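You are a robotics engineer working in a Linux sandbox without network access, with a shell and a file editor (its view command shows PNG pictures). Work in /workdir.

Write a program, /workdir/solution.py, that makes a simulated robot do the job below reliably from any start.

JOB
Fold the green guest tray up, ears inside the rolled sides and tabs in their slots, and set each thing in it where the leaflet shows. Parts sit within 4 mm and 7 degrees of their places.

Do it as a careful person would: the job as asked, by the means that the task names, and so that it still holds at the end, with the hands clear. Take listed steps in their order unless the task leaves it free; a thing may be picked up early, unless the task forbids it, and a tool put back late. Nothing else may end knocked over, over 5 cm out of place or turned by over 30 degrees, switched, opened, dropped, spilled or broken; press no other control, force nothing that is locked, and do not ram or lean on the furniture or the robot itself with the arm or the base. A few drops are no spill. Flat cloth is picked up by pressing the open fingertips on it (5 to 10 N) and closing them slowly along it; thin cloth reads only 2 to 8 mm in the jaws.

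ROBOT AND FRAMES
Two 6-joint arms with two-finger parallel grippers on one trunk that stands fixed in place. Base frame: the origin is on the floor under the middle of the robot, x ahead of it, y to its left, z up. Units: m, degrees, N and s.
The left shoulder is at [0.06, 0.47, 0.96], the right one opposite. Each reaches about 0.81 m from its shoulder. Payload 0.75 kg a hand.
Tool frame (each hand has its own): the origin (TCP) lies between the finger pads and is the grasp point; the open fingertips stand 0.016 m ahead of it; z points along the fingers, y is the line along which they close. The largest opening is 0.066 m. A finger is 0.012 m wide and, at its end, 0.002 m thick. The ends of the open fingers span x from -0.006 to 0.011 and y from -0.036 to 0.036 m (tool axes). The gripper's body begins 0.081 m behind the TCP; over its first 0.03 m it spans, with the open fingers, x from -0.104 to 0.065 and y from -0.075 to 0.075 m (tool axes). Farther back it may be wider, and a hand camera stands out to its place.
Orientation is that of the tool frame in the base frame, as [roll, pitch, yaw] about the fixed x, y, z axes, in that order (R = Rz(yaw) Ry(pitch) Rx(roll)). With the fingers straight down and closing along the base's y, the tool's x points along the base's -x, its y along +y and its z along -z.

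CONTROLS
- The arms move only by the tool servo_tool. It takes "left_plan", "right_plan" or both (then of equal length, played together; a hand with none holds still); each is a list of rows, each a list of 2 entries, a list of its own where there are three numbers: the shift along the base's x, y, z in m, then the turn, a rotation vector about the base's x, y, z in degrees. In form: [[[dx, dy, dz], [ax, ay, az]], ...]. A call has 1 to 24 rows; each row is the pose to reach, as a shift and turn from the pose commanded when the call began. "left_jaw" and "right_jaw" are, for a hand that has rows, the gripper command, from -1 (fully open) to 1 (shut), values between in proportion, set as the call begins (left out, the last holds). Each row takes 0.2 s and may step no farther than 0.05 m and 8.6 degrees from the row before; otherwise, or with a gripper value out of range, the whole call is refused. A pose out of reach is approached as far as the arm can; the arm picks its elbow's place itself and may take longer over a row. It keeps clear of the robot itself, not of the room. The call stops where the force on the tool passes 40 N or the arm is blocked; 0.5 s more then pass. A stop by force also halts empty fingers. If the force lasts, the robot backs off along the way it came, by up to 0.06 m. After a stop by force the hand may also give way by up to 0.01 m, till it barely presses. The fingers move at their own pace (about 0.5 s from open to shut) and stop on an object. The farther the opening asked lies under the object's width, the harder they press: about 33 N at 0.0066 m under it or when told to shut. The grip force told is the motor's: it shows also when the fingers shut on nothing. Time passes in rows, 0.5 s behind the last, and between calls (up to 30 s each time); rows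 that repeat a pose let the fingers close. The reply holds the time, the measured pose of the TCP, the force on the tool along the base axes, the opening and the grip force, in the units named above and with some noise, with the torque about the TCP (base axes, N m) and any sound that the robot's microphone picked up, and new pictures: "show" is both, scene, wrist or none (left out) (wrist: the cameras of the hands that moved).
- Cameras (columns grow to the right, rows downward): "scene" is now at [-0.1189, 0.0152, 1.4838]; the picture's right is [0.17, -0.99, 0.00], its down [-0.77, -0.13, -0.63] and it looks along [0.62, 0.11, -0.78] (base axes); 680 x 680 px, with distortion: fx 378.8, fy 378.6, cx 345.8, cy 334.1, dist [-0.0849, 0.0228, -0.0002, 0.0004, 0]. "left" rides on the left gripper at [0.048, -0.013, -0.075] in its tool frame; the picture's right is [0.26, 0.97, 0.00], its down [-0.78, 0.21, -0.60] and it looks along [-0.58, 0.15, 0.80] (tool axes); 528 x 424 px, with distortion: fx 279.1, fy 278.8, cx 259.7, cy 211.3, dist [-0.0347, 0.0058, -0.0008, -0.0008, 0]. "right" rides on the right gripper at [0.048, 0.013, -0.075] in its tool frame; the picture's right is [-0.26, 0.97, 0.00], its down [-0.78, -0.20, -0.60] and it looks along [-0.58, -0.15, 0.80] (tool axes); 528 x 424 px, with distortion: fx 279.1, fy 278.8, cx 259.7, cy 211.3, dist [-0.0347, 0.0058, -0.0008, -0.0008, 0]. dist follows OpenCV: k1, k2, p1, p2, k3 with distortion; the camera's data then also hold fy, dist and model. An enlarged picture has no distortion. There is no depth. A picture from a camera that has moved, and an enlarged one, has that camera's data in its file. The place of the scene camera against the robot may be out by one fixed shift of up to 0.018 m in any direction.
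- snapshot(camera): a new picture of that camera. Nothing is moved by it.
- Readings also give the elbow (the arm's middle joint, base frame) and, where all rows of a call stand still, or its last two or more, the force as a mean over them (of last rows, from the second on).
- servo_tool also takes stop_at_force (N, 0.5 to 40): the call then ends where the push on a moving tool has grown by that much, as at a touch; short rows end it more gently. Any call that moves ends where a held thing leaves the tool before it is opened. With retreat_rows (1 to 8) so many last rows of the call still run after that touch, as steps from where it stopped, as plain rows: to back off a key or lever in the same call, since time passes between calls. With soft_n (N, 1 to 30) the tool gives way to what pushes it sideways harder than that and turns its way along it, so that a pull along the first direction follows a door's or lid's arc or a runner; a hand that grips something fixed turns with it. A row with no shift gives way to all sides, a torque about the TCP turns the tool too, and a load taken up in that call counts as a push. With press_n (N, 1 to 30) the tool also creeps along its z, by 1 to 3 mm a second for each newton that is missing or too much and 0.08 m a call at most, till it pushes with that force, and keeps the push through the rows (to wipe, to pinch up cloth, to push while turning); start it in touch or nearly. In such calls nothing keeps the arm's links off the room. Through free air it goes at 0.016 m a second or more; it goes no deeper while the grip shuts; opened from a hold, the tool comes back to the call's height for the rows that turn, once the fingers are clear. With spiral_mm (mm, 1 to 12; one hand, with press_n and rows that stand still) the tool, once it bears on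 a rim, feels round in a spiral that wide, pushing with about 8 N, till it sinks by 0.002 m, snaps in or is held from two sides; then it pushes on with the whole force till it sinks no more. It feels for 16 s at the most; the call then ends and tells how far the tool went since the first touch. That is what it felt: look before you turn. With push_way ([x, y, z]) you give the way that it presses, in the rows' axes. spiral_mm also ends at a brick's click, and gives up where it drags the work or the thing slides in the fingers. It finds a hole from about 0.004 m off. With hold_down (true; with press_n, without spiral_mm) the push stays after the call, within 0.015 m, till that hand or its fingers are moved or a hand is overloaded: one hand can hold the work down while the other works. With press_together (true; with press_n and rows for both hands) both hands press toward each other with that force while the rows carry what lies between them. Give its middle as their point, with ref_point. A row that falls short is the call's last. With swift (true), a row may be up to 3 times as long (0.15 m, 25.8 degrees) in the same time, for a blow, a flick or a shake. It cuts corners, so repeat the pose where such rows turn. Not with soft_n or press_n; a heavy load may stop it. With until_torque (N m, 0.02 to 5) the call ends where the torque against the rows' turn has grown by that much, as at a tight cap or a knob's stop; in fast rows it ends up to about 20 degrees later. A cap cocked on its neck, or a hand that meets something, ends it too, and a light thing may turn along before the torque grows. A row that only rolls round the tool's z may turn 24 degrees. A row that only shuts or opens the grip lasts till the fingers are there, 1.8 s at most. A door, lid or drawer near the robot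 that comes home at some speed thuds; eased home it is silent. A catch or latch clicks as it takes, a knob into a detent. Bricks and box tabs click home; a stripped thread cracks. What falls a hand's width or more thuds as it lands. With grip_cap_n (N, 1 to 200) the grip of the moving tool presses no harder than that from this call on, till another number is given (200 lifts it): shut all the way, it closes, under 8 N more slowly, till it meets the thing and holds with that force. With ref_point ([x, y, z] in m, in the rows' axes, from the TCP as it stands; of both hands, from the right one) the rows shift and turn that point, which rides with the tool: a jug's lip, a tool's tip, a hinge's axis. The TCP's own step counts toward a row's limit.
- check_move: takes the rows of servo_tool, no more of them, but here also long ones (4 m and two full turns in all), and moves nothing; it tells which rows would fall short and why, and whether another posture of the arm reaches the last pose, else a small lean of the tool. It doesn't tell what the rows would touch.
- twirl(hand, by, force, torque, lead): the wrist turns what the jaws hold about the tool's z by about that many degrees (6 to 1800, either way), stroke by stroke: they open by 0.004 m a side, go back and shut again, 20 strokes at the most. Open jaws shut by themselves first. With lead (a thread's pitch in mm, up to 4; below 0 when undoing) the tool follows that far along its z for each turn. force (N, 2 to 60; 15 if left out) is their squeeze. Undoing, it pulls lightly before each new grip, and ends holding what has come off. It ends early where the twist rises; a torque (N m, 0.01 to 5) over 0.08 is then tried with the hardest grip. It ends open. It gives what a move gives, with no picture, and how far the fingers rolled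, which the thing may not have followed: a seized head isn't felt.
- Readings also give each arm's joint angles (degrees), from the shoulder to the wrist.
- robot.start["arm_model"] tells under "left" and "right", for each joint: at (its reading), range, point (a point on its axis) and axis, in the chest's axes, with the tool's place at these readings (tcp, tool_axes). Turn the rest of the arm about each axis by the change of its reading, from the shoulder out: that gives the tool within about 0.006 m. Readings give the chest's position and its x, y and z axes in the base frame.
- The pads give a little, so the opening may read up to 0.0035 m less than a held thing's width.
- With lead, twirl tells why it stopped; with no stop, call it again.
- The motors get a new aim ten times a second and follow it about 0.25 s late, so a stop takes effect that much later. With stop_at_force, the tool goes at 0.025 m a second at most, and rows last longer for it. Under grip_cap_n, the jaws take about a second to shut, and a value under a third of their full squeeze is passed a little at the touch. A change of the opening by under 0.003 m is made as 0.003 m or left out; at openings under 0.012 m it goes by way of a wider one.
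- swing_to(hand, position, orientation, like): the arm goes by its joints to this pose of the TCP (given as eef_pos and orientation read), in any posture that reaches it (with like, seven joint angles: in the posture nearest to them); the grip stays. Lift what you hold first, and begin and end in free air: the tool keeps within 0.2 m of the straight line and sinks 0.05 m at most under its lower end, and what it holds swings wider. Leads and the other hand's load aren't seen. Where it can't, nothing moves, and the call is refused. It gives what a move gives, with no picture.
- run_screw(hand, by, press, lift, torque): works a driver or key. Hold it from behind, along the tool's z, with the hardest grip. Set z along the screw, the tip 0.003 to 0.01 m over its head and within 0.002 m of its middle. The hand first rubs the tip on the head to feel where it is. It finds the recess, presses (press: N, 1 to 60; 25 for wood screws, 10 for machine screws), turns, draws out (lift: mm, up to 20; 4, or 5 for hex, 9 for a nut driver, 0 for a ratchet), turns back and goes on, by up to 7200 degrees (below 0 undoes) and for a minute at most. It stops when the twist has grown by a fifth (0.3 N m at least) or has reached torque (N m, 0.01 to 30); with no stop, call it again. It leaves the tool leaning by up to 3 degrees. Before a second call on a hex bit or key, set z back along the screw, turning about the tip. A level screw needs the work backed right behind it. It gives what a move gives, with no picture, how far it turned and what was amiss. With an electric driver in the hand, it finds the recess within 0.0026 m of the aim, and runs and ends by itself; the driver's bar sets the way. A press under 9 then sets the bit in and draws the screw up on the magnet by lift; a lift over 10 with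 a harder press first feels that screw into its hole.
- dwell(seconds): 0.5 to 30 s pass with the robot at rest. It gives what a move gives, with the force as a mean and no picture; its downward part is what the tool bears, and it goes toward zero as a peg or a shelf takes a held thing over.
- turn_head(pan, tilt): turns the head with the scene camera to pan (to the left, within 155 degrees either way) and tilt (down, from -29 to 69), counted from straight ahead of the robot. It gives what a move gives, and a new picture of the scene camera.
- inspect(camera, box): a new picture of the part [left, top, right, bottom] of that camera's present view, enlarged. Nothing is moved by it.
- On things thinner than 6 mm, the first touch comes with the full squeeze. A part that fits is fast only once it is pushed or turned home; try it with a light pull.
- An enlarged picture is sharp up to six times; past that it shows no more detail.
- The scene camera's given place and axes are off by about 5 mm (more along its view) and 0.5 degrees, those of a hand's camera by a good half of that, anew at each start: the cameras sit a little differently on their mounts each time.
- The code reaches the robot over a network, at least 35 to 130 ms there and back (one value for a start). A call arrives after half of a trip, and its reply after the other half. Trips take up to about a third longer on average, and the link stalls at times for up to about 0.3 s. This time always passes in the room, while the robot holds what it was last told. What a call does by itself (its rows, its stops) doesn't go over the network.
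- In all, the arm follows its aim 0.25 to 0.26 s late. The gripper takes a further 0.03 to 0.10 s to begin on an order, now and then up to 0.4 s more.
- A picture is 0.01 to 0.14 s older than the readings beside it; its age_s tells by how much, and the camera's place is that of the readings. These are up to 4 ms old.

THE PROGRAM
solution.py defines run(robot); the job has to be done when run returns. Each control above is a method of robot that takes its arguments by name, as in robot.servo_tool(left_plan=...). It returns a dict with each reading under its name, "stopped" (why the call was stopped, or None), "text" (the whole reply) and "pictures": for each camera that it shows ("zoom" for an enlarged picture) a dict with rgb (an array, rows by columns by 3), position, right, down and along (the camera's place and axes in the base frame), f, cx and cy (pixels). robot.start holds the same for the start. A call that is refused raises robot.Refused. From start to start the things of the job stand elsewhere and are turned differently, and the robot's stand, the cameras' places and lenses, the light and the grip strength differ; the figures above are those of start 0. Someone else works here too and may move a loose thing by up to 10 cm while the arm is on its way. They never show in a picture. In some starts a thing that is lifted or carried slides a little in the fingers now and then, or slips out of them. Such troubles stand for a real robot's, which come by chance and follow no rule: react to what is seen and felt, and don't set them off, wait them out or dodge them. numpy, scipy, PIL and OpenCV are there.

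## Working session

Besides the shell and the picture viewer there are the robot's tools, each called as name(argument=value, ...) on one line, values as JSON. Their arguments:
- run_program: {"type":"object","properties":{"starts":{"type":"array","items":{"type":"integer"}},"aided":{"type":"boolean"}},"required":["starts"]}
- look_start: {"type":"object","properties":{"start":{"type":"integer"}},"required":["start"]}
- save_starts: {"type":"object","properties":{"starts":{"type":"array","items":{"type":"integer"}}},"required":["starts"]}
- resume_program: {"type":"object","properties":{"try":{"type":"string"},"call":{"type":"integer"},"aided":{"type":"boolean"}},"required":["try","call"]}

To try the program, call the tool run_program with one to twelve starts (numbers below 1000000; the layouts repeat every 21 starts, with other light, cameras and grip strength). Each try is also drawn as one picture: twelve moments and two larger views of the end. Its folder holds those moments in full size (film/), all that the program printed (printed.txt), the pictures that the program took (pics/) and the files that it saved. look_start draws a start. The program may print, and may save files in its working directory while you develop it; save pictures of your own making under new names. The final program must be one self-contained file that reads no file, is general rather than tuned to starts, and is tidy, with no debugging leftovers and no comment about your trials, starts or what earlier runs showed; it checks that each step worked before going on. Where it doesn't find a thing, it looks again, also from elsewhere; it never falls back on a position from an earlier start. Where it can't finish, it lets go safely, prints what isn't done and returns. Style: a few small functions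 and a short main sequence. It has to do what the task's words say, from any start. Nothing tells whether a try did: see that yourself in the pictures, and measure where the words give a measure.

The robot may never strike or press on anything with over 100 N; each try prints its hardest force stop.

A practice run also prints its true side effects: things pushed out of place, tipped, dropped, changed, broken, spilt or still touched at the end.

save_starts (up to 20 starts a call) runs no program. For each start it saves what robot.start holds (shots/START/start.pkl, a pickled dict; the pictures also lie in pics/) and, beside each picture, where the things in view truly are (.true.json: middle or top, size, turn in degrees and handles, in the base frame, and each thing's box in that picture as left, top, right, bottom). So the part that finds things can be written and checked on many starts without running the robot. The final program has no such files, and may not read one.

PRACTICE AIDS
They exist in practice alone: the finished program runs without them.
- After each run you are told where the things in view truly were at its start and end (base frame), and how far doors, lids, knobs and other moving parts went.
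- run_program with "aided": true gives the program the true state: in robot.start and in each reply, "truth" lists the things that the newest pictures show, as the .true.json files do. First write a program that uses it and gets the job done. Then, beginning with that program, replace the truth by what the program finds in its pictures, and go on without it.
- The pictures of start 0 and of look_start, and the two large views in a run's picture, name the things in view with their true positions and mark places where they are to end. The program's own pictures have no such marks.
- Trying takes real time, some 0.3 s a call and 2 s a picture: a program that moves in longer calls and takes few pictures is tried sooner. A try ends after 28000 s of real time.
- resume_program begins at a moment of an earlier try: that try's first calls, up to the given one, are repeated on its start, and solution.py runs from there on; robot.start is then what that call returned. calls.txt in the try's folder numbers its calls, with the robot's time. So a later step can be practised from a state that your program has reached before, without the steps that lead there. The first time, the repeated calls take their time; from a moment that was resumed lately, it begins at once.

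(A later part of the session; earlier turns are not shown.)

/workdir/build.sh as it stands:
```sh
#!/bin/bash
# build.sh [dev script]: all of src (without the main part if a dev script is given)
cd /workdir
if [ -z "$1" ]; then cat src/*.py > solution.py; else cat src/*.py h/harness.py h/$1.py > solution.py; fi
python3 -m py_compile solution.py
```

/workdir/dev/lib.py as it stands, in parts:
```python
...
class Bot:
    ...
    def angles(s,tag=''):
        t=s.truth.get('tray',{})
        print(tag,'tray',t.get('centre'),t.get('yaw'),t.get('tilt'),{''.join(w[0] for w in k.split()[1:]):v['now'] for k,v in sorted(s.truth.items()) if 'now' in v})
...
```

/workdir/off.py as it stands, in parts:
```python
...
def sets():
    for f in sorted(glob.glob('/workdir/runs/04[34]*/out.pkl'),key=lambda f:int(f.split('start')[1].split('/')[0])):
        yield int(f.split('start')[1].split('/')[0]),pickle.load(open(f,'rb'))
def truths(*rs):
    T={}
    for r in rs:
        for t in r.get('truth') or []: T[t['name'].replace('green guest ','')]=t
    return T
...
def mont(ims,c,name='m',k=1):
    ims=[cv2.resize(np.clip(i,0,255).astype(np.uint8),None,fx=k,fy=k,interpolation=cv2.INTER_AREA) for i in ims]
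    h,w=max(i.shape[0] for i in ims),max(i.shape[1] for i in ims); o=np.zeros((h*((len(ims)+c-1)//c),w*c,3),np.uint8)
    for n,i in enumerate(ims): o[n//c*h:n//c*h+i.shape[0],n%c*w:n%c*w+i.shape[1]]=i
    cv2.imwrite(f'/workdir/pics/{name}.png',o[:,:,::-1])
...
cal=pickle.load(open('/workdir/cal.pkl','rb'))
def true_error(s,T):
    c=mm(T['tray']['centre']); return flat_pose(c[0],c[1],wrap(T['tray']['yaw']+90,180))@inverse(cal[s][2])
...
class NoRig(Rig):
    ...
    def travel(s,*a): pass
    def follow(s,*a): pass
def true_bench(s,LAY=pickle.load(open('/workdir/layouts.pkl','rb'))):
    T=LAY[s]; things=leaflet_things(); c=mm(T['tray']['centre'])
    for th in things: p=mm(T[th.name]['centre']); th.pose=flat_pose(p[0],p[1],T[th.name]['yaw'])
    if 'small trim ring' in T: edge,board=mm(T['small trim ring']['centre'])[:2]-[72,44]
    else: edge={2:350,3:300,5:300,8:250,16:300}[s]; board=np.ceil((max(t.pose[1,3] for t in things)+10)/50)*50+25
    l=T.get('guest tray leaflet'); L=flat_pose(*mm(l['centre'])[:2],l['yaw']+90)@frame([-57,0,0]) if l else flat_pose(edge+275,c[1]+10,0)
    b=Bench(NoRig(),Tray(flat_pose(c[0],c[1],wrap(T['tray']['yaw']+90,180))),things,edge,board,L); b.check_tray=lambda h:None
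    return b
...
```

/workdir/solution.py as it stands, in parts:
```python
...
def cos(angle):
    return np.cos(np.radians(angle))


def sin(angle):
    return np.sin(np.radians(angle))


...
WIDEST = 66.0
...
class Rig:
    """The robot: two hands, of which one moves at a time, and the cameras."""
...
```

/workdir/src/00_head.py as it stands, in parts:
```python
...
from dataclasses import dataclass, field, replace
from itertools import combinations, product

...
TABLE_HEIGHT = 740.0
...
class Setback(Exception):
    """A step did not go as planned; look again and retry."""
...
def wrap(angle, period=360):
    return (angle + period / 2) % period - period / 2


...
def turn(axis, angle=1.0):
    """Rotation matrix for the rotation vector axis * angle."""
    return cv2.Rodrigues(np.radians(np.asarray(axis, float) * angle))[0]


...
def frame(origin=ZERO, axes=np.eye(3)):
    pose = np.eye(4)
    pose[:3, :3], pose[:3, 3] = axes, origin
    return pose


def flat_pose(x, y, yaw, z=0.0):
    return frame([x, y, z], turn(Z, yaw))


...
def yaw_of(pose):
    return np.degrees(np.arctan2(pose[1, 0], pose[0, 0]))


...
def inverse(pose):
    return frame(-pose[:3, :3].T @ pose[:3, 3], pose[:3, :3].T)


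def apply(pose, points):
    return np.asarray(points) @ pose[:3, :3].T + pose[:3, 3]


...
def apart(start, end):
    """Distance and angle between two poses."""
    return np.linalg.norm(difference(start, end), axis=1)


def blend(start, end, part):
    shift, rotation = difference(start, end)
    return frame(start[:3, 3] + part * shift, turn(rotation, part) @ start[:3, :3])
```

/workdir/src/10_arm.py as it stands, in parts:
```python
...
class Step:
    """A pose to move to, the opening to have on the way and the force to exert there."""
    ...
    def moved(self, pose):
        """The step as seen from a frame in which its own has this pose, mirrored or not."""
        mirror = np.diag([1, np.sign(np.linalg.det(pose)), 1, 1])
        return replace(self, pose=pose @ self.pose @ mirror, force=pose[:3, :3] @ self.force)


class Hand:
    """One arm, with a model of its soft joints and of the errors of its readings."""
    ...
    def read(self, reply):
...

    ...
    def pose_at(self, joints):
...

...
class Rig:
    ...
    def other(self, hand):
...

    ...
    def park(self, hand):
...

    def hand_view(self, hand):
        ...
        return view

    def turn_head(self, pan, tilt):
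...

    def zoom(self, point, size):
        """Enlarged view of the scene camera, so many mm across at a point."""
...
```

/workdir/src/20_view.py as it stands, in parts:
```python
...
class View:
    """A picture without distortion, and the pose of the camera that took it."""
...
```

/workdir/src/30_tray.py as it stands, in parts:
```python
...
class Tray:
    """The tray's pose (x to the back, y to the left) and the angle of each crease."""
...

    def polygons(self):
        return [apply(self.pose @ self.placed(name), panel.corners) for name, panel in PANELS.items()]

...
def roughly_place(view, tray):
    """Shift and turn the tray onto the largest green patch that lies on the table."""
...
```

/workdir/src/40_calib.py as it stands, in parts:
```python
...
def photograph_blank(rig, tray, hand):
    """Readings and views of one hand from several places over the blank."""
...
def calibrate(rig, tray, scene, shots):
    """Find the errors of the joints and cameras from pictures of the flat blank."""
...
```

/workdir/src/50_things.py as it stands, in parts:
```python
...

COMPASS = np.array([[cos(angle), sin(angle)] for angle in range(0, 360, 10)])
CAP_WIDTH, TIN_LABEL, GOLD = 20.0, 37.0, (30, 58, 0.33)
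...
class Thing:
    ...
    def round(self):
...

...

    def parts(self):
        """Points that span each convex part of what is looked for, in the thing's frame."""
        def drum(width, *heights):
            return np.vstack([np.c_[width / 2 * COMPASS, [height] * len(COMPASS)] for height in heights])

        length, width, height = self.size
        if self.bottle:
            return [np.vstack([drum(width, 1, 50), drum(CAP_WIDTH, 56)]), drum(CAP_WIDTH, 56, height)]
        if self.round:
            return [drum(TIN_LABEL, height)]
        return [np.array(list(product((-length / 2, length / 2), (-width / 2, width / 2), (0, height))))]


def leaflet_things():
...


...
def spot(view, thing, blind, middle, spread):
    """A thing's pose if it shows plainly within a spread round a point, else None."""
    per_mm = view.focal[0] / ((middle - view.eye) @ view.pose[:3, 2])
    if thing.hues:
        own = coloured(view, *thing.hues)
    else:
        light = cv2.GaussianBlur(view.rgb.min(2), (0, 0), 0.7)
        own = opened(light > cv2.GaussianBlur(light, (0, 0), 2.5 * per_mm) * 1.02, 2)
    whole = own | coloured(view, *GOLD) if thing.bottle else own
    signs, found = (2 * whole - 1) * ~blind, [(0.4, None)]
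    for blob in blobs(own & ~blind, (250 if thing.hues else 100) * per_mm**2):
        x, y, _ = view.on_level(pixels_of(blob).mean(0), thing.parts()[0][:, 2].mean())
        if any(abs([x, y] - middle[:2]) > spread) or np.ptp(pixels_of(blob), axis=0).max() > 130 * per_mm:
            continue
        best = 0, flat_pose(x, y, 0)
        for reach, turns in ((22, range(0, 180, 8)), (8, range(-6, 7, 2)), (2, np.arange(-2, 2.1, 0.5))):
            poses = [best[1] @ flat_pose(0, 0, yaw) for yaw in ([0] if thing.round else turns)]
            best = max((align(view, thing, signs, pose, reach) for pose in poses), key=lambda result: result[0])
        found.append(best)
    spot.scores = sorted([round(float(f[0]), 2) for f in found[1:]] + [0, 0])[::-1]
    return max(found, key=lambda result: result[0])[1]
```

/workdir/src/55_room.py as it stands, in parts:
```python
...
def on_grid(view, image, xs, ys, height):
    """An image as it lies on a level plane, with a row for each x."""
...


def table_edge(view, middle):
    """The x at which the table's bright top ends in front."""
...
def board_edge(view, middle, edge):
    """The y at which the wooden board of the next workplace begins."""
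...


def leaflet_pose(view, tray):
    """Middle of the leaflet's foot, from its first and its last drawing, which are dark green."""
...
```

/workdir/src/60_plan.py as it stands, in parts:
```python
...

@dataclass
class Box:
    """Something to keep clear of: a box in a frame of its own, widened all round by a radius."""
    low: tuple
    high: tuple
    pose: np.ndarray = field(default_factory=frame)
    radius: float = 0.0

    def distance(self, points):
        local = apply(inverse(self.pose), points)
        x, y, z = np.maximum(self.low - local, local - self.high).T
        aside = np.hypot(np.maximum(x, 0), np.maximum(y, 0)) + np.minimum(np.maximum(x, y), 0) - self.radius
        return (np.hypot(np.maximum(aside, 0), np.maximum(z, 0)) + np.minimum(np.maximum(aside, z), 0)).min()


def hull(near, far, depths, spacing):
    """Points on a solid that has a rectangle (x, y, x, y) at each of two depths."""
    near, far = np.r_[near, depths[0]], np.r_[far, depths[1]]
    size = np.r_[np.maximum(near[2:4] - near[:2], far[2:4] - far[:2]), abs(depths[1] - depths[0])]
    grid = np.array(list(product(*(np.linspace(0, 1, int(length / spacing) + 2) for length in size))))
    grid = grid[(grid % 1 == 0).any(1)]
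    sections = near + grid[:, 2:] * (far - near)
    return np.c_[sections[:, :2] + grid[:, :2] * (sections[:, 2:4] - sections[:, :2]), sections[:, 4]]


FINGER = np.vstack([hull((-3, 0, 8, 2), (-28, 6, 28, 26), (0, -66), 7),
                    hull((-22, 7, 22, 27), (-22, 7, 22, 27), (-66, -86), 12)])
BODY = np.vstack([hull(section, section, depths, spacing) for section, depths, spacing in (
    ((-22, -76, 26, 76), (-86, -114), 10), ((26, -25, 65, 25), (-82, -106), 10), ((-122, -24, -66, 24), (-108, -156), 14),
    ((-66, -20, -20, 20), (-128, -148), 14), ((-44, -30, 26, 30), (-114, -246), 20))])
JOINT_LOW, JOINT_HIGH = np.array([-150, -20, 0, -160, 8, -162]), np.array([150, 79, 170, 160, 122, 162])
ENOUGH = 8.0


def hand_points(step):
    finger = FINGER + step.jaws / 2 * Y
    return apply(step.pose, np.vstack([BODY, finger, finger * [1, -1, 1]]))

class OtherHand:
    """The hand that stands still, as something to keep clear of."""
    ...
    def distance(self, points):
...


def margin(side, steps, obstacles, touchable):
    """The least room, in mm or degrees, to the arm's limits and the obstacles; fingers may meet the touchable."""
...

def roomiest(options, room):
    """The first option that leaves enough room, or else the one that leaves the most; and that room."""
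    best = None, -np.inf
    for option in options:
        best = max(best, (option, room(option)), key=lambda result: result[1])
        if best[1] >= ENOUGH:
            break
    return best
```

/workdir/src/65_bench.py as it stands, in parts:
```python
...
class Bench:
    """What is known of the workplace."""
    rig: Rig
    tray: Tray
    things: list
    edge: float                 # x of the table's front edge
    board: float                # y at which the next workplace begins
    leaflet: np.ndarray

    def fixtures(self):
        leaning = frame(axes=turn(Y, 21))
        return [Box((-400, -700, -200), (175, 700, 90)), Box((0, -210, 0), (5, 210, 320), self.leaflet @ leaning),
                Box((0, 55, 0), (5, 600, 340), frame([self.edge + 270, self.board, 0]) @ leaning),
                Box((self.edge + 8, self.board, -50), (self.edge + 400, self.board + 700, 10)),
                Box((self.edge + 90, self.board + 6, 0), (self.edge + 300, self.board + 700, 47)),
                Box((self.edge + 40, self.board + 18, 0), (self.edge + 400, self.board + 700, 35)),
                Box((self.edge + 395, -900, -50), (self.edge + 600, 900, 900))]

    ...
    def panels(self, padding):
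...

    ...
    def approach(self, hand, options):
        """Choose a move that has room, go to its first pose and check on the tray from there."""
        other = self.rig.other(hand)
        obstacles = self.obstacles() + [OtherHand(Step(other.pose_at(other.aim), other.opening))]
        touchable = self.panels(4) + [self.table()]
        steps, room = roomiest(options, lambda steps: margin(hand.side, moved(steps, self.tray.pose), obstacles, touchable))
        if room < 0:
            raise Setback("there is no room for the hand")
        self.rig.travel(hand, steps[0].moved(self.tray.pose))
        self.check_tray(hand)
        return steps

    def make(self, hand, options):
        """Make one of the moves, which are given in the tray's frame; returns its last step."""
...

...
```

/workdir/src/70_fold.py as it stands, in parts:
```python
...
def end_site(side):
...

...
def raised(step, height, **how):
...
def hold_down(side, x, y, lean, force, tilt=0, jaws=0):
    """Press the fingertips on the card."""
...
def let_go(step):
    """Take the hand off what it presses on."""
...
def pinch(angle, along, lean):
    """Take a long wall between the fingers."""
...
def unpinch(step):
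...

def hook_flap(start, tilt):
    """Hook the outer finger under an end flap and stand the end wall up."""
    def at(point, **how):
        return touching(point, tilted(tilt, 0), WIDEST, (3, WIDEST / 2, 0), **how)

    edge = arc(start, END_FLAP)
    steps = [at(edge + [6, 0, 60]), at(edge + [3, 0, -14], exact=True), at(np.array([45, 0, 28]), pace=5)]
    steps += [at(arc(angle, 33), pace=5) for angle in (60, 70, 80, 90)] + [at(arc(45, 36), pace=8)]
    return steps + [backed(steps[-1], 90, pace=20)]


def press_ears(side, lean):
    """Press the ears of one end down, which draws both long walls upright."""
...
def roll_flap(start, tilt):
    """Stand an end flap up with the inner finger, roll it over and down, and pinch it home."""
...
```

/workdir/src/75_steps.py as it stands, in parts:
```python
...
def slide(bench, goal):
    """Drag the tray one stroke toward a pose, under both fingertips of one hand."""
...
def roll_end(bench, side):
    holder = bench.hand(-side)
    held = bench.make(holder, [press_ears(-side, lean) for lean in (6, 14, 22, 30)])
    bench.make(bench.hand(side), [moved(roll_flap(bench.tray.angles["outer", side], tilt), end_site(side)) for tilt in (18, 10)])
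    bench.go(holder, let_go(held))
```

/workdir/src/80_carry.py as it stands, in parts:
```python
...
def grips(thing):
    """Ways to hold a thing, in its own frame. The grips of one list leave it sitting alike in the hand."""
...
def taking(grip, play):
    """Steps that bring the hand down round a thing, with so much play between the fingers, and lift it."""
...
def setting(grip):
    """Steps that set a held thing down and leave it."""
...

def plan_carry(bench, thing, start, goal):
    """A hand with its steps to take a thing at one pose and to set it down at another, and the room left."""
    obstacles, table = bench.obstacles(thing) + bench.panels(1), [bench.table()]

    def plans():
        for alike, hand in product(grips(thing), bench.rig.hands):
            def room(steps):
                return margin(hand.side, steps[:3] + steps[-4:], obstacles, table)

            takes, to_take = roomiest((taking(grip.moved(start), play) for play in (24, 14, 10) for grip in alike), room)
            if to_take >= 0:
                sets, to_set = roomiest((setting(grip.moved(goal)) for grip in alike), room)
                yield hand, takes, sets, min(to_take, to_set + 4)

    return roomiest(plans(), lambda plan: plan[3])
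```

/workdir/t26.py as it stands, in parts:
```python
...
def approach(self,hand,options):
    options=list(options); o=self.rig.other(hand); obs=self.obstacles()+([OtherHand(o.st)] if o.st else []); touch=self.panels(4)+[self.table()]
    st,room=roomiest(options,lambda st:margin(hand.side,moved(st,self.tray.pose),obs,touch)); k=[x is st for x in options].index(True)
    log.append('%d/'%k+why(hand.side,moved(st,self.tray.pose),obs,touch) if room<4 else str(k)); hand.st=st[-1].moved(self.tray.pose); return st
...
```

View /workdir/pics/m.png

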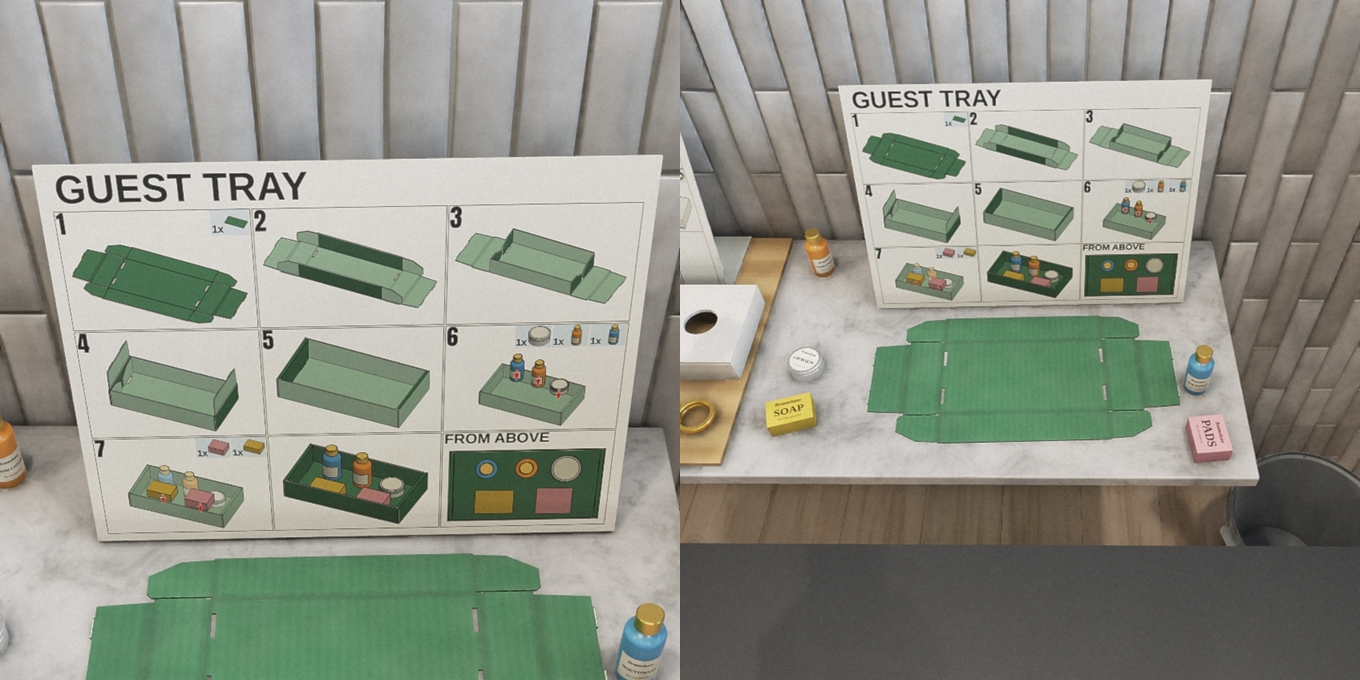

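```bash
cd /workdir && python3 - <<'E'
import re
p='src/50_things.py'; s=open(p).read()
s=s.replace("""    spot.scores = sorted([round(float(f[0]), 2) for f in found[1:]] + [0, 0])[::-1]
    return max(found, key=lambda result: result[0])[1]""","""    return max(found, key=lambda result: result[0])""")
s=s.replace('''"""A thing's pose if it shows plainly within a spread round a point, else None."""''','''"""How plainly a thing shows within a spread round a point, and its pose there or None."""''')
s=s.replace('''    def parts(self):''','''    def foot(self):
        """Points round its foot, in its own frame."""
        reach = np.abs(COMPASS).max(1, keepdims=True) if not self.round else 1
        return np.c_[COMPASS / reach * self.size[:2] / 2, np.zeros(len(COMPASS))]

    def parts(self):''')
s=s.replace("COMPASS = np.array([[cos(angle), sin(angle)] for angle in range(0, 360, 10)])","COMPASS = np.array([[cos(angle), sin(angle)] for angle in range(0, 360, 9)])")
open(p,'w').write(s)
p='src/75_steps.py'; s=open(p).read()
s=s.replace("""    held = bench.make(holder, [press_ears(-side, lean) for lean in (6, 14, 22, 30)])
""","""    if bench.tray.locked(-side):
        held = bench.make(holder, [hold_down(-side, 0, 50, lean, 9) for lean in (18, 25, 10)])
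    else:
        held = bench.make(holder, [press_ears(-side, lean) for lean in (6, 14, 22, 30)])
""")
open(p,'w').write(s)
p='src/30_tray.py'; s=open(p).read()
s=s.replace('''    def polygons(self):''','''    def locked(self, side):
        return sum(self.angles[name, side] for name in ("outer", "top", "inner")) > 255

    def polygons(self):''')
open(p,'w').write(s)
p='src/65_bench.py'; s=open(p).read()
s=s.replace('''    leaflet: np.ndarray
''','''    leaflet: np.ndarray
    right_end: float = 0.0      # y up to which the table is known to reach
''')
open(p,'w').write(s)
E
cat > src/85_order.py <<'E'
# ---------------------------------------------------------------- making room

def gap_to_blank(pose, points):
    return min(Box((-x, -y, -1), (x, y, 99), pose).distance(points) for x, y in ((98.2, 155.2), (56.4, 196)))


def hinders(bench, thing, pose, place):
    """Whether a thing at a pose would be in the way of sliding the tray to a place and folding it there."""
    foot = apply(pose, thing.foot())
    on_the_way = min(gap_to_blank(blend(bench.tray.pose, place, part), foot) for part in np.linspace(0, 1, 9))
    behind = Box((0, -170, -1), (170, 170, 99), place).distance(foot)
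    return on_the_way < 3 or gap_to_blank(place, foot) < (58 if thing.bottle else 14) or thing.bottle and behind < 0


def folding_place(bench):
    """Where both hands reach the tray, its front wall overhangs the table's edge and the fewest things are in the way."""
    places = [flat_pose(bench.edge + 82, y, 0) for y in sorted(range(-45, 46, 5), key=abs) if y + 238 <= bench.board]
    return min(places, key=lambda place: sum(hinders(bench, thing, thing.pose, place) for thing in bench.things))


def free_spots(bench, thing):
    """Poses on the table, the nearest first, at which a thing would stand well clear of everything."""
    grid = product(np.arange(45, 340, 15) + bench.edge, np.arange(bench.right_end, bench.board, 15))
    obstacles = bench.obstacles(thing) + bench.panels(1)
    for x, y in sorted(grid, key=lambda spot: np.linalg.norm(spot - thing.pose[:2, 3])):
        pose = flat_pose(x, y, yaw_of(thing.pose))
        if min(box.distance(apply(pose, thing.foot())) for box in obstacles) > 30:
            yield pose
E
cat > t28.py <<'E'
exec(open('off.py').read())
from itertools import islice
def one(s):
    b=true_bench(s); b.right_end=min(t.pose[1,3] for t in b.things); P=folding_place(b); out='%d e%d y%d '%(s,b.edge,P[1,3])
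    for t in b.things:
        if hinders(b,t,t.pose,P):
            t0=time.time(); n=0
            for n,g in enumerate(islice((g for g in free_spots(b,t) if not hinders(b,t,g,P)),30)):
                plan,room=plan_carry(b,t,t.pose,g)
                if room>=3: break
            else: out+='FAIL '
            out+='| %s (%d %d)->(%d %d) n%d room %.0f %s %.0fs '%(t.name,t.pose[0,3]-b.edge,t.pose[1,3],g[0,3]-b.edge,g[1,3],n,room,plan and plan[0].name,time.time()-t0); t.pose=g
    return out
from multiprocessing import Pool
with Pool(2) as p: print('\n'.join(p.map(one,range(20))))
E
OMP_NUM_THREADS=1 timeout 550 python3 t28.py
```

```text
0 e350 y30 | mouthwash (58 -202)->(240 -202) n0 room 8 right 0s 
1 e350 y0 | lip balm tin (137 361)->(315 370) n0 room 8 left 1s | mouthwash (238 -129)->(270 -140) n0 room 8 right 0s FAIL | cotton pad box (117 -155)->(270 -140) n0 room 8 right 1s 
2 e350 y-10 
3 e300 y0 | mouthwash (106 -169)->(330 -107) n0 room 3 right 2s 
4 e300 y0 | mouthwash (173 -148)->(315 -148) n0 room 8 right 1s FAIL | cotton pad box (82 -145)->(315 -148) n0 room 8 right 1s 
5 e300 y-5 FAIL | guest soap (54 185)->(330 -284) n6 room -214 left 4s 
6 e250 y-20 
7 e350 y-20 FAIL | guest soap (95 155)->(330 -351) n5 room -320 left 5s 
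8 e250 y-10 
9 e300 y0 | mouthwash (44 -151)->(315 -194) n0 room 8 right 1s | cotton pad box (112 -194)->(180 -194) n0 room 8 right 0s 
10 e350 y35 
11 e250 y0 | mouthwash (163 -161)->(270 -161) n0 room 8 right 0s FAIL | cotton pad box (61 -146)->(270 -161) n0 room 8 right 1s 
12 e350 y30 
13 e300 y40 | mouthwash (130 -191)->(330 -195) n0 room 4 right 1s 
14 e350 y-30 
15 e300 y-25 
16 e300 y-10 | cotton pad box (99 -190)->(105 -256) n0 room 8 right 0s 
17 e300 y35 | cotton pad box (64 -118)->(135 327) n2 room 5 left 3s 
18 e350 y-30 
19 e300 y-15 | lip balm tin (160 163)->(210 165) n0 room 8 left 0s FAIL | guest soap (56 156)->(270 -360) n1 room 2 right 1s 
```

```bash
cd /workdir && python3 - <<'E'
p='src/85_order.py'; s=open(p).read()
s=s.replace("""sorted(range(-45, 46, 5), key=abs) if y + 238 <= bench.board]""","""sorted(range(-90, 91, 5), key=abs)
              if y + 238 <= bench.board and np.hypot(bench.edge + 90, 385 + abs(y)) <= 616]""")
s=s.replace("for box in obstacles) > 30","for box in obstacles) > 14")
s=s.replace("np.arange(45, 340, 15) + bench.edge, np.arange(bench.right_end, bench.board, 15)","np.arange(40, 350, 10) + bench.edge, np.arange(bench.right_end, bench.board, 10)")
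open(p,'w').write(s)
E
OMP_NUM_THREADS=1 timeout 550 python3 t28.py; python3 - <<'E'
exec(open('/workdir/off.py').read())
ims=[]
for s,d in sets():
    b=true_bench(s); T=truths(d['start'],d['scene'],*d['zooms']); v=View(d['zooms'][1]['pictures']['zoom'],true_error(s,T)@cal[s][0]); r=min(t.pose[1,3] for t in b.things)
    im=np.dstack([on_grid(v,v.rgb[...,k],b.edge+np.arange(420,-30,-2.),r+np.arange(100,-160,-2.),0) for k in range(3)]); im[:,50]=(255,0,0); ims.append(im)
mont(ims,11)
E
```

```text
0 e350 y30 | mouthwash (58 -202)->(220 -202) n0 room 8 right 1s 
1 e350 y0 | lip balm tin (137 361)->(120 385) n0 room 8 left 0s | mouthwash (238 -129)->(270 -125) n0 room 8 right 1s FAIL | cotton pad box (117 -155)->(330 5) n29 room -65 right 10s 
2 e350 y-10 
3 e300 y0 | mouthwash (106 -169)->(270 -172) n0 room 8 right 1s 
4 e300 y0 | mouthwash (173 -148)->(270 -148) n0 room 8 right 0s | cotton pad box (82 -145)->(330 -78) n5 room 4 right 3s 
5 e300 y-5 | guest soap (54 185)->(200 216) n0 room 8 left 1s 
6 e250 y-20 
7 e350 y-20 | guest soap (95 155)->(240 139) n0 room 4 left 2s 
8 e250 y-10 
9 e300 y0 | mouthwash (44 -151)->(250 -194) n0 room 8 right 1s | cotton pad box (112 -194)->(180 -194) n0 room 8 right 0s 
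10 e350 y35 
11 e250 y0 | mouthwash (163 -161)->(270 -161) n0 room 8 right 0s | cotton pad box (61 -146)->(330 -31) n24 room 4 left 13s 
12 e350 y30 
13 e300 y40 | mouthwash (130 -191)->(210 -195) n0 room 8 right 0s 
14 e350 y-30 
15 e300 y-25 
16 e300 y-10 | cotton pad box (99 -190)->(100 -256) n0 room 8 right 0s 
17 e300 y35 | cotton pad box (64 -118)->(320 -113) n3 room 4 right 5s 
18 e350 y-30 
19 e300 y-85 
```

View /workdir/pics/m.png

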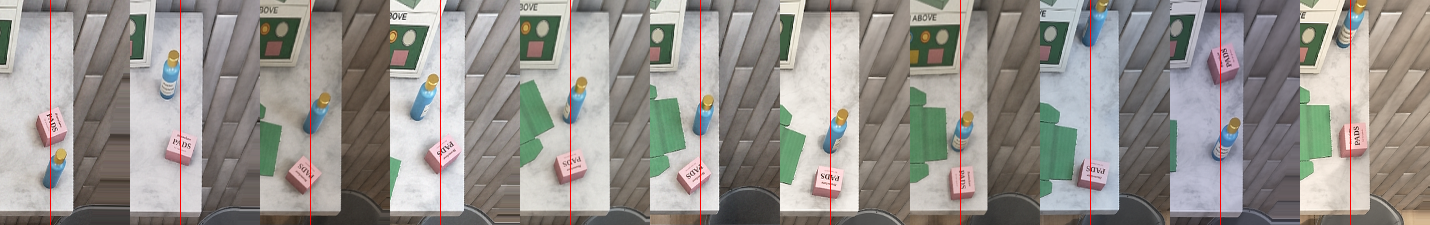

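```bash
cd /workdir && cat > src/85_order.py <<'E'
# ---------------------------------------------------------------- making room

def gap_to_blank(pose, points):
    return min(Box((-x, -y, -99), (x, y, 99), pose).distance(points) for x, y in ((98.2, 155.2), (56.4, 196)))


def hindrance(bench, thing, pose, place):
    """How far a thing at a pose reaches into the room needed to slide the tray to a place and fold it there."""
    foot = apply(pose, thing.foot())
    lacking = [3 - gap_to_blank(blend(bench.tray.pose, place, part), foot) for part in np.linspace(0, 1, 9)]
    lacking.append((58 if thing.bottle else 14) - gap_to_blank(place, foot))
    lacking.append(-Box((0, -170, -99), (170, 170, 99), place).distance(foot) * thing.bottle)
    return max(0, *lacking)


def folding_place(bench):
    """Where both hands reach the tray, its front wall overhangs the table's edge and little is in the way."""
    def cost(place):
        depths = np.array([hindrance(bench, thing, thing.pose, place) for thing in bench.things])
        return 30 * np.count_nonzero(depths) + depths.sum() + abs(place[1, 3]) / 4

    return min((flat_pose(bench.edge + 82, y, 0) for y in range(-70, 71, 5)
                if y + 238 <= bench.board and np.hypot(bench.edge + 90, 385 + abs(y)) <= 616), key=cost)


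def free_spots(bench, thing):
    """Poses on the table, the nearest first, at which a thing would stand clear of everything."""
    grid = product(np.arange(40, 350, 10) + bench.edge, np.arange(bench.right_end, bench.board, 10))
    obstacles = bench.obstacles(thing) + bench.panels(1)
    for x, y in sorted(grid, key=lambda spot: np.linalg.norm(spot - thing.pose[:2, 3])):
        pose = flat_pose(x, y, yaw_of(thing.pose))
        if min(box.distance(apply(pose, thing.foot()) + 10 * Z) for box in obstacles) > 14:
            yield pose
E
sed -i 's/Box((0, -210, 0), (5, 210, 320), self.leaflet @ leaning)/Box((0, -210, 0), (150, 210, 320), self.leaflet @ leaning)/' src/65_bench.py
sed -i 's/if hinders(b,t,t.pose,P)/if hindrance(b,t,t.pose,P)/; s/not hinders(/not hindrance(/; s/b.right_end=min(t.pose\[1,3\] for t in b.things)/b.right_end=min(t.pose[1,3] for t in b.things)-8/' t28.py; OMP_NUM_THREADS=1 timeout 550 python3 t28.py
```

```text
0 e350 y45 | mouthwash (58 -202)->(210 -180) n0 room 8 right 1s 
1 e350 y45 | lip balm tin (137 361)->(140 387) n0 room 8 left 0s | mouthwash (238 -129)->(250 -143) n0 room 8 right 1s | cotton pad box (117 -155)->(180 -163) n0 room 8 right 0s 
2 e350 y-10 
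3 e300 y30 | mouthwash (106 -169)->(220 -190) n0 room 8 right 0s 
4 e300 y70 | mouthwash (173 -148)->(210 -156) n0 room 8 right 0s | cotton pad box (82 -145)->(230 -106) n0 room 8 right 0s 
5 e300 y-25 | guest soap (54 185)->(50 218) n0 room 8 left 0s 
6 e250 y-20 
7 e350 y-45 | guest soap (95 155)->(230 131) n0 room 8 left 1s 
8 e250 y-10 
9 e300 y40 | hand lotion (102 296)->(100 318) n0 room 8 left 0s | mouthwash (44 -151)->(200 -202) n0 room 8 right 1s 
10 e350 y35 
11 e250 y70 | mouthwash (163 -161)->(200 -169) n0 room 8 right 0s | cotton pad box (61 -146)->(250 -149) n0 room 8 right 1s 
12 e350 y30 
13 e300 y60 | mouthwash (130 -191)->(170 -203) n0 room 8 right 0s 
14 e350 y-30 
15 e300 y-25 
16 e300 y-10 | cotton pad box (99 -190)->(100 -254) n0 room 8 right 0s 
17 e300 y70 | cotton pad box (64 -118)->(200 279) n6 room 5 left 8s 
18 e350 y-30 
19 e300 y-70 | guest soap (56 156)->(60 172) n0 room 8 left 0s 
```

```bash
cd /workdir && python3 - <<'E'
p='src/85_order.py'; s=open(p).read()
s=s.replace("""        depths = np.array([hindrance(bench, thing, thing.pose, place) for thing in bench.things])
        return 30 * np.count_nonzero(depths) + depths.sum() + abs(place[1, 3]) / 4
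""","""        depths = {thing: hindrance(bench, thing, thing.pose, place) for thing in bench.things}
        return abs(place[1, 3]) / 4 + sum(30 + depth * (not thing.bottle) for thing, depth in depths.items() if depth)
""")
s=s.replace('''def free_spots(bench, thing):
    """Poses on the table, the nearest first, at which''','''def free_spots(bench, thing, near):
    """Poses on the table, those near a point first, at which''').replace("spot - thing.pose[:2, 3]","spot - near[:2]")
s+='''

def put_aside(bench, thing, near, suits):
    """Carry a thing to a free spot that suits."""
    spots = islice(filter(suits, free_spots(bench, thing, near)), 40)
    plan, room = roomiest((plan_carry(bench, thing, thing.pose, spot) for spot in spots), lambda plan: plan.room + 5)
    if room < 5:
        raise Setback(f"there is no spot for the {thing.name}")
    carry(bench, thing, plan)


def in_place(pose, place, distance, angle):
    return (apart(pose, place) < [distance, angle]).all()


# ---------------------------------------------------------------- the job

def next_fold(tray):
    """The step of the folding that is due, with its arguments; None when the tray is finished."""
    angles = tray.angles
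    if angles["wall", FRONT] < 60:
        return fold_front_wall,
    if angles["wall", BACK] < 60:
        return (crease_back_wall if angles["wall", BACK] < 9 else fold_back_wall),
    sides = [side for side in (LEFT, RIGHT) if not tray.locked(side)]
    for side in sides:
        if faces := [face for face in (FRONT, BACK) if angles["ear", face, side] < 70]:
            return fold_ears, side, faces
    for side in sides:
        if angles["outer", side] < 35:
            return (crease_end if angles["outer", side] < 13 else raise_end), side
    return (roll_end, sides[0]) if sides else None


def fold_further(bench):
    """Do one more thing toward a folded tray; False if it is finished."""
    step = next_fold(bench.tray)
    if not step:
        return False
    place, limits = bench.place, (4, 2.5) if step[0] is fold_front_wall else (22, 7)
    hindering = [thing for thing in bench.things if hindrance(bench, thing, thing.pose, place) > 4]
    if hindering:
        thing = max(hindering, key=lambda thing: thing.pose[0, 3])
        put_aside(bench, thing, thing.pose[:3, 3], lambda spot: not hindrance(bench, thing, spot, place))
    elif not in_place(bench.tray.pose, place, *limits):
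        slide(bench, place)
    else:
        step[0](bench, *step[1:])
    return True


def fill_further(bench):
    """Bring the next thing to its place in the tray; False if all are there."""
    for thing in bench.things:
        goal = bench.tray.pose @ flat_pose(*thing.place, 90, CARD)
        if in_place(thing.turned_like(thing.pose, goal), goal, 2.5, 4):
            continue
        plan = plan_carry(bench, thing, thing.pose, goal)
        if plan.room >= 0:
            carry(bench, thing, plan)
        else:
            near = (thing.pose[:3, 3] + goal[:3, 3]) / 2
            put_aside(bench, thing, near, lambda spot: plan_carry(bench, thing, spot, goal).room > 3)
        return True
    return False


def survey(rig):
    """Calibrate on the flat blank and take stock of the workplace."""
    for hand in rig.hands:
        rig.park(hand)
    tray = Tray(np.eye(4))
    roughly_place(rig.turn_head(0, 52), tray)
    scene = rig.zoom(tray.pose[:3, 3], 480)
    if not calibrate(rig, tray, scene, {hand: photograph_blank(rig, tray, hand) for hand in rig.hands}):
        raise Setback("the pictures of the blank do not agree")
    middle = tray.pose[:3, 3]
    wide = rig.zoom(middle + 30 * X, 860)
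    edge = table_edge(wide, middle)
    bench = Bench(rig, tray, leaflet_things(), edge, board_edge(wide, middle, edge), leaflet_pose(wide, tray), middle[1] - 300)
    bench.look()
    bench.right_end = min(thing.pose[1, 3] for thing in bench.things) - 8
    bench.place = folding_place(bench)
    return bench
'''
open(p,'w').write(s)

p='src/00_head.py'; s=open(p).read()
s=s.replace("from itertools import combinations, product","from itertools import islice, product")
open(p,'w').write(s)

p='src/50_things.py'; s=open(p).read()
s=s.replace('''    def foot(self):''','''    def turned_like(self, pose, other):
        """Of the poses that look the same as one, that which is turned most like another."""
        off = 0 if self.round else wrap(yaw_of(pose) - yaw_of(other), 180)
        return frame(pose[:3, 3], turn(Z, yaw_of(other) + off))

    def foot(self):''')
open(p,'w').write(s)

p='src/80_carry.py'; s=open(p).read()
s=s[:s.index('def plan_carry')]+'''@dataclass
class Carry:
    """A hand with its steps to take a thing and to set it down at a goal, and the room that they leave."""
    room: float
    hand: Hand = None
    takes: list = None
    sets: list = None
    goal: np.ndarray = None


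def plan_carry(bench, thing, start, goal):
    obstacles, table = bench.obstacles(thing) + bench.panels(1), [bench.table()]

    def plans():
        yield Carry(-np.inf)
        for alike, hand in product(grips(thing), bench.rig.hands):
            def room(steps):
                return margin(hand.side, steps[:3] + steps[-4:], obstacles, table)

            takes, to_take = roomiest((taking(grip.moved(start), play) for play in (24, 14, 10) for grip in alike), room)
            if to_take >= 0:
                sets, to_set = roomiest((setting(grip.moved(goal)) for grip in alike), room)
                yield Carry(min(to_take, to_set + 4), hand, takes, sets, goal)

    return roomiest(plans(), lambda plan: plan.room)[0]


def carry(bench, thing, plan):
    rig, hand = bench.rig, plan.hand
    rig.travel(hand, plan.takes[0])
    rig.follow(hand, moved(plan.takes, bench.check_thing(hand, thing)))
    if abs(hand.opening - plan.takes[-1].jaws - 5) > 4:
        raise Setback(f"the {thing.name} is not in the hand")
    rig.travel(hand, plan.sets[0])
    rig.follow(hand, moved(plan.sets, bench.check_tray(hand)))
    thing.pose = plan.goal
'''
open(p,'w').write(s)

p='src/65_bench.py'; s=open(p).read()
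s=s.replace('''    right_end: float = 0.0      # y up to which the table is known to reach
''','''    right_end: float            # y down to which the table is known to reach
    place: np.ndarray = None    # where the tray is folded
''')
s=s.replace("if room < 0:","if room < -6:")
open(p,'w').write(s)
E
sed -i 's/Bench(NoRig(),Tray(flat_pose(c\[0\],c\[1\],wrap(T\[.tray.\]\[.yaw.\]+90,180))),things,edge,board,L)/Bench(NoRig(),Tray(flat_pose(c[0],c[1],wrap(T["tray"]["yaw"]+90,180))),things,edge,board,L,min(t.pose[1,3] for t in things)-8)/' off.py
cat > h/harness.py <<'E'


import pickle, time, os, traceback
np.set_printoptions(precision=1, suppress=True, linewidth=170)
def mm(p): return np.array(p)*1000-TABLE_HEIGHT*Z
class Spy:
    """counts calls, keeps the newest truth and sounds"""
    def __init__(s,robot): s.r=robot; s.start=robot.start; s.n=0; s.T={}; s.fresh={}; s.note(robot.start); s.Refused=robot.Refused; s.clock=0
    def note(s,r):
        s.clock=r.get('clock',0) or getattr(s,'clock',0)
        if r.get('truth'):
            s.fresh={t['name'].replace('green guest ',''):t for t in r['truth']}; s.T.update(s.fresh)
    def __getattr__(s,name):
        def f(**k):
            r=getattr(s.r,name)(**k); s.n+=1; s.note(r)
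            if r.get('stopped'): say('STOP',r['stopped'][:60])
            for l in r.get('text','').split('\n'):
                if 'sound' in l or 'heard' in l: say('SOUND',l[:80])
            return r
        return f
D=type('D',(),{})(); D.E=None; D.flip=None; D.data=[]; D.tag='start'; D.spy=None
def say(*a): print('%d|%.0f'%(D.spy.n,D.spy.clock),*a)
def true_name(key):
    f=-1 if D.flip else 1
    fa=lambda v:'front' if v*f<0 else 'back'; si=lambda v:'left' if v*f>0 else 'right'
    if key[0]=='wall': return 'tray %s wall'%fa(key[1])
    if key[0]=='ear': return 'tray %s %s ear'%(si(key[2]),fa(key[1]))
    return 'tray %s %s'%(si(key[1]),{'outer':'outer wall','top':'wall top','inner':'inner wall'}[key[0]])
def true_tray(like):
    t=D.spy.T['tray']; c=mm(t['centre']); yaw=yaw_of(like)+wrap(t['yaw']+90-yaw_of(like),180); P=flat_pose(c[0],c[1],yaw)
    if D.E is None: D.E=like@inverse(P)
    D.flip=abs(wrap(t['yaw']+90-yaw))>90
    return Tray(D.E@P,{k:0. if k=='base' else D.spy.T[true_name(k)]['now'] for k in PANELS})
def true_thing(th):
    t=D.spy.T[th.name]; c=mm(t['centre']); return D.E@flat_pose(c[0],c[1],t['yaw'],c[2]-th.size[2]/2)
def pxy(P): return '(%.1f %.1f %.1f)'%(P[0,3],P[1,3],yaw_of(P))
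def angs(t): return ' '.join('%.0f'%v for k,v in t.angles.items() if k!='base')
def record(kind,view,bench,extra=None):
    if not D.spy.T: return
    t=true_tray(bench.tray.pose)
    D.data.append(dict(kind=kind,tag=D.tag,rgb=view.rgb.astype(np.uint8),focal=view.focal,centre=view.centre,pose=view.pose.copy(),stated=view.stated,
        tray=(t.pose,t.angles),belief=(bench.tray.pose.copy(),dict(bench.tray.angles)),flip=D.flip,things={th.name:true_thing(th) for th in bench.things if th.name in D.spy.T},
        tilts={th.name:D.spy.T[th.name].get('tilt') for th in bench.things if th.name in D.spy.T},
        room=(bench.edge,bench.board,bench.leaflet,bench.right_end),extra=extra,n=D.spy.n))
def dump(): pickle.dump(D.data,open('data.pkl','wb'))
def checkpoint(bench):
    rig=bench.rig
    st=dict(hands=[h.__dict__ for h in rig.hands],scene_error=rig.scene_error,scene_picture=rig.scene_picture,tray=(bench.tray.pose,bench.tray.angles),things=[t.pose for t in bench.things],
        rest={k:v for k,v in bench.__dict__.items() if k not in('rig','tray','things')},E=D.E,n=D.spy.n,T=D.spy.T)
    pickle.dump(st,open('ck%d.pkl'%D.spy.n,'wb'))
def restore(spy,path):
    st=pickle.load(open(path,'rb')); rig=Rig.__new__(Rig); rig.robot=spy; rig.hands=[Hand.__new__(Hand) for _ in 'lr']
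    for h,d in zip(rig.hands,st['hands']): h.__dict__.update(d)
    rig.scene_error,rig.scene_picture=st['scene_error'],st['scene_picture']; things=leaflet_things()
    for t,p in zip(things,st['things']): t.pose=p
    b=Bench.__new__(Bench); b.__dict__.update(st['rest']); b.rig,b.tray,b.things=rig,Tray(*st['tray']),things; D.E=st['E']; spy.n=st['n']; spy.T={**st['T'],**spy.T}
    return b
def traced(f):
    def g(bench,*a):
        D.tag=f.__name__+''.join(' '+(x.name if isinstance(x,Thing) else str(x)) for x in a if isinstance(x,(int,list,Thing))); checkpoint(bench); say('>',D.tag); return f(bench,*a)
    return g
for _n in 'slide fold_front_wall crease_back_wall fold_back_wall fold_ears crease_end raise_end roll_end carry'.split(): globals()[_n]=traced(globals()[_n])
_approach=Bench.approach
def approach(self,hand,options):
    options=list(options); other=self.rig.other(hand)
    obs=self.obstacles()+[OtherHand(Step(other.pose_at(other.aim),other.opening))]; touch=self.panels(PADDING)+[self.table()]
    st,room=roomiest(options,lambda st:margin(hand.side,moved(st,self.tray.pose),obs,touch)); k=[x is st for x in options].index(True)
    if k or room<2: say('  option',k,'room %.0f'%room)
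    return _approach(self,hand,options)
Bench.approach=approach
E
cat > h/aided.py <<'E'
def look(self):
    for hand in self.rig.hands: self.rig.park(hand)
    views=[self.rig.zoom(self.tray.pose[:3,3],480)]
    if D.tag.startswith(('start','slide','carry')): views+=[self.rig.zoom(np.array([self.edge+170,y,0]),430) for y in (self.board-170,self.right_end+170)]
    for k,v in enumerate(views): record('scene' if k==0 else 'tile',v,self)
    t=true_tray(self.tray.pose); self.tray.pose,self.tray.angles=t.pose,t.angles
    for th in self.things: th.pose=true_thing(th)
    say('tray',pxy(t.pose),angs(t))
def check_tray(self,hand):
    record('hover',self.rig.hand_view(hand),self,hand.name); t=true_tray(self.tray.pose); c=t.pose@inverse(self.tray.pose)
    if apart(t.pose,self.tray.pose)[0]>8: raise Setback('tray moved')
    self.tray.pose=t.pose; return c
def check_thing(self,hand,thing):
    record('thing',self.rig.hand_view(hand),self,(hand.name,thing.name,thing.pose)); p=thing.turned_like(true_thing(thing),thing.pose)
    if apart(p,thing.pose)[0]>8: raise Setback('thing moved')
    return p@inverse(thing.pose)
Bench.look,Bench.check_tray,Bench.check_thing=look,check_tray,check_thing
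def release(rig):
    for hand in rig.hands:
        step=Step(hand.pose,min(hand.opening+16,WIDEST))
        if hand.pose[2,3]<100: rig.follow(hand,[step,step,raised(step,90)])
def run(robot):
    D.spy=spy=Spy(robot); setbacks=0; count={}
    try:
        bench=restore(spy,RESUME) if RESUME else survey(Rig(spy)); say('edge %.0f board %.0f place'%(bench.edge,bench.board),pxy(bench.place),'E',pxy(D.E),'flip',D.flip)
        for advance in (fold_further,fill_further):
            for _ in range(40):
                try:
                    if not advance(bench): break
                except Setback as e:
                    say('SETBACK',e); setbacks+=1; release(bench.rig)
                bench.look()
                if advance is fill_further or D.tag.startswith('carry'):
                    for th in bench.things:
                        if th.name in D.tag: say('  ',th.name,pxy(inverse(bench.tray.pose@flat_pose(*th.place,0))@th.pose),'z %.1f'%th.pose[2,3],spy.T[th.name]['tilt'])
                count[D.tag]=count.get(D.tag,0)+1
                if setbacks>2 or count[D.tag]>(6 if D.tag=='slide' else 2) or D.tag.startswith(UNTIL): return
    except Exception: traceback.print_exc(); print(traceback.format_exc()[-900:])
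    finally: dump()
RESUME=None
UNTIL='zzz'
E
sed -i 's/self.panels(4)/self.panels(PADDING)/' src/65_bench.py; sed -i 's/^ENOUGH = 8.0/ENOUGH, PADDING = 8.0, 1.0/' src/60_plan.py
python3 - <<'E'
import re
p='/workdir/src/65_bench.py'; s=open(p).read()
s=s.replace("steps, room = roomiest(options, lambda steps: margin(hand.side, moved(steps, self.tray.pose), obstacles, touchable))","steps, room = roomiest(options, lambda steps: margin(hand.side, moved(steps, self.tray.pose), obstacles, touchable), 2)")
open(p,'w').write(s)
p='/workdir/src/60_plan.py'; s=open(p).read()
s=s.replace("def roomiest(options, room):","def roomiest(options, room, enough=ENOUGH):").replace("if best[1] >= ENOUGH","if best[1] >= enough")
open(p,'w').write(s)
p='/workdir/src/85_order.py'; s=open(p).read()
s=s.replace("lambda plan: plan.room + 5)\n    if room < 5:","lambda plan: plan.room, 3)\n    if room < 0:")
open(p,'w').write(s)
p='/workdir/h/harness.py'; s=open(p).read()
s=s.replace("obs,touch)); k=","obs,touch),2); k=")
open(p,'w').write(s)
E
sed -i 's/self.panels(4)/self.panels(PADDING)/; s/obs,touch)); k=/obs,touch),2); k=/' t26.py; ./build.sh aided; OMP_NUM_THREADS=1 python3 t26.py
```

```text
e350 y   0  F 0 1 CB 14/2:hi1@2 0 B 0 5/-4:hand@10 E 0 0 1 E 0 0 1 CE 1 R 0 0 CE 1 R 0 0 L 0 0 L 0 1/-5:hand@12
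e350 y  25  F 0 1 CB 19/1:hi1@2 0 B 0 4/3:hi1@1 E 0 0 0 E 0 0 1 CE 1/3:hi5@34 R 0 0 CE 1 R 0 0 L 0 0 L 0 1/-5:hand@12
e350 y  45  F 0 1 CB 19/-1:hi1@2 0 B 0 4 E 0 0 0 E 0 0 2 CE 1/2:hi5@34 R 0 0 CE 1 R 0 0 L 0 0 L 0 1/-5:hand@12
e300 y   0  F 0 1 CB 0/3:hi1@2 0/3:lo4@2 B 0 4 E 0 0 0 E 0 0 0 CE 5/0:hi1@2 R 0 0 CE 5/0:hi1@2 R 0 0 L 0 0 L 0 1/-5:hand@12
e300 y  50  F 0 1/3:lo4@2 CB 4/2:hi1@2 1 B 0 4 E 0 0 0 E 0 0 0 CE 3 R 0 0 CE 7/0:lo4@25 R 1 3 L 0 0 L 0 1/-5:hand@12
e300 y  90  F 0 6/0:hand@13 CB 19/2:hi1@2 1/3:lo4@2 B 0 4 E 0 0 0 E 0 0 1 CE 3 R 0 0 CE 12/-1:lo4@22 R 1 3 L 0 0 L 0 1/-5:hand@12
e250 y   0  F 0 12/-8:box0@1 CB 0 1/0:box0@2 B 0 4 E 0 1/-18:box0@1 0 E 0 1/-18:box0@1 0 CE 3 R 3 0 CE 3 R 3 0 L 0 0 L 0 1/-5:hand@12
e250 y  60  F 0 10/-8:box0@1 CB 0/3:hi1@2 1/0:box0@2 B 0 4 E 0 1/-18:box0@1 0 E 0 2/-26:box0@1 0 CE 3 R 3 0 CE 5/-5:hi1@2 R 3 0 L 0 0 L 0 1/-5:hand@12
e250 y 125  F 0 11/-8:box0@1 CB 9/2:hi1@2 3/0:box0@2 B 0 4 E 0 0/-12:box0@1 0 E 0 3/-7:box0@1 0/3:reach@9 CE 3 R 5 0 CE 12/-10:lo5@26 R 3 0 L 0 0 L 0 1/-5:hand@12
```

```bash
cd /workdir && python3 - <<'E'
p='/workdir/src/75_steps.py'; s=open(p).read()
s=s.replace("""        held = bench.make(holder, [hold_down(-side, 0, 50, lean, 9) for lean in (18, 25, 10)])
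""","""        held = bench.make(holder, [moved(hold_end(), end_site(-side))])
""").replace("""    bench.make(bench.hand(side), [moved(roll_flap(bench.tray.angles["outer", side], tilt), end_site(side)) for tilt in (18, 10)])
    bench.go(holder, let_go(held))""","""    bench.make(bench.hand(side), [moved(roll_flap(bench.tray.angles["outer", side], tilt), end_site(side)) for tilt in (18, 10)])
    bench.go(holder, unpinch(held) if held.holding else let_go(held))""")
open(p,'w').write(s)
p='/workdir/src/70_fold.py'; s=open(p).read()
s=s.replace('''def hook_flap(''','''def hold_end():
    """Hold the tray by an end wall that is finished."""
    steps = moved(pinch(90, 0, 0), frame(-2 * X))
    return steps + [replace(steps[-1], force=-6 * Z)]


def hook_flap(''')
open(p,'w').write(s)
E
./build.sh aided
```

```text
(no output)
```

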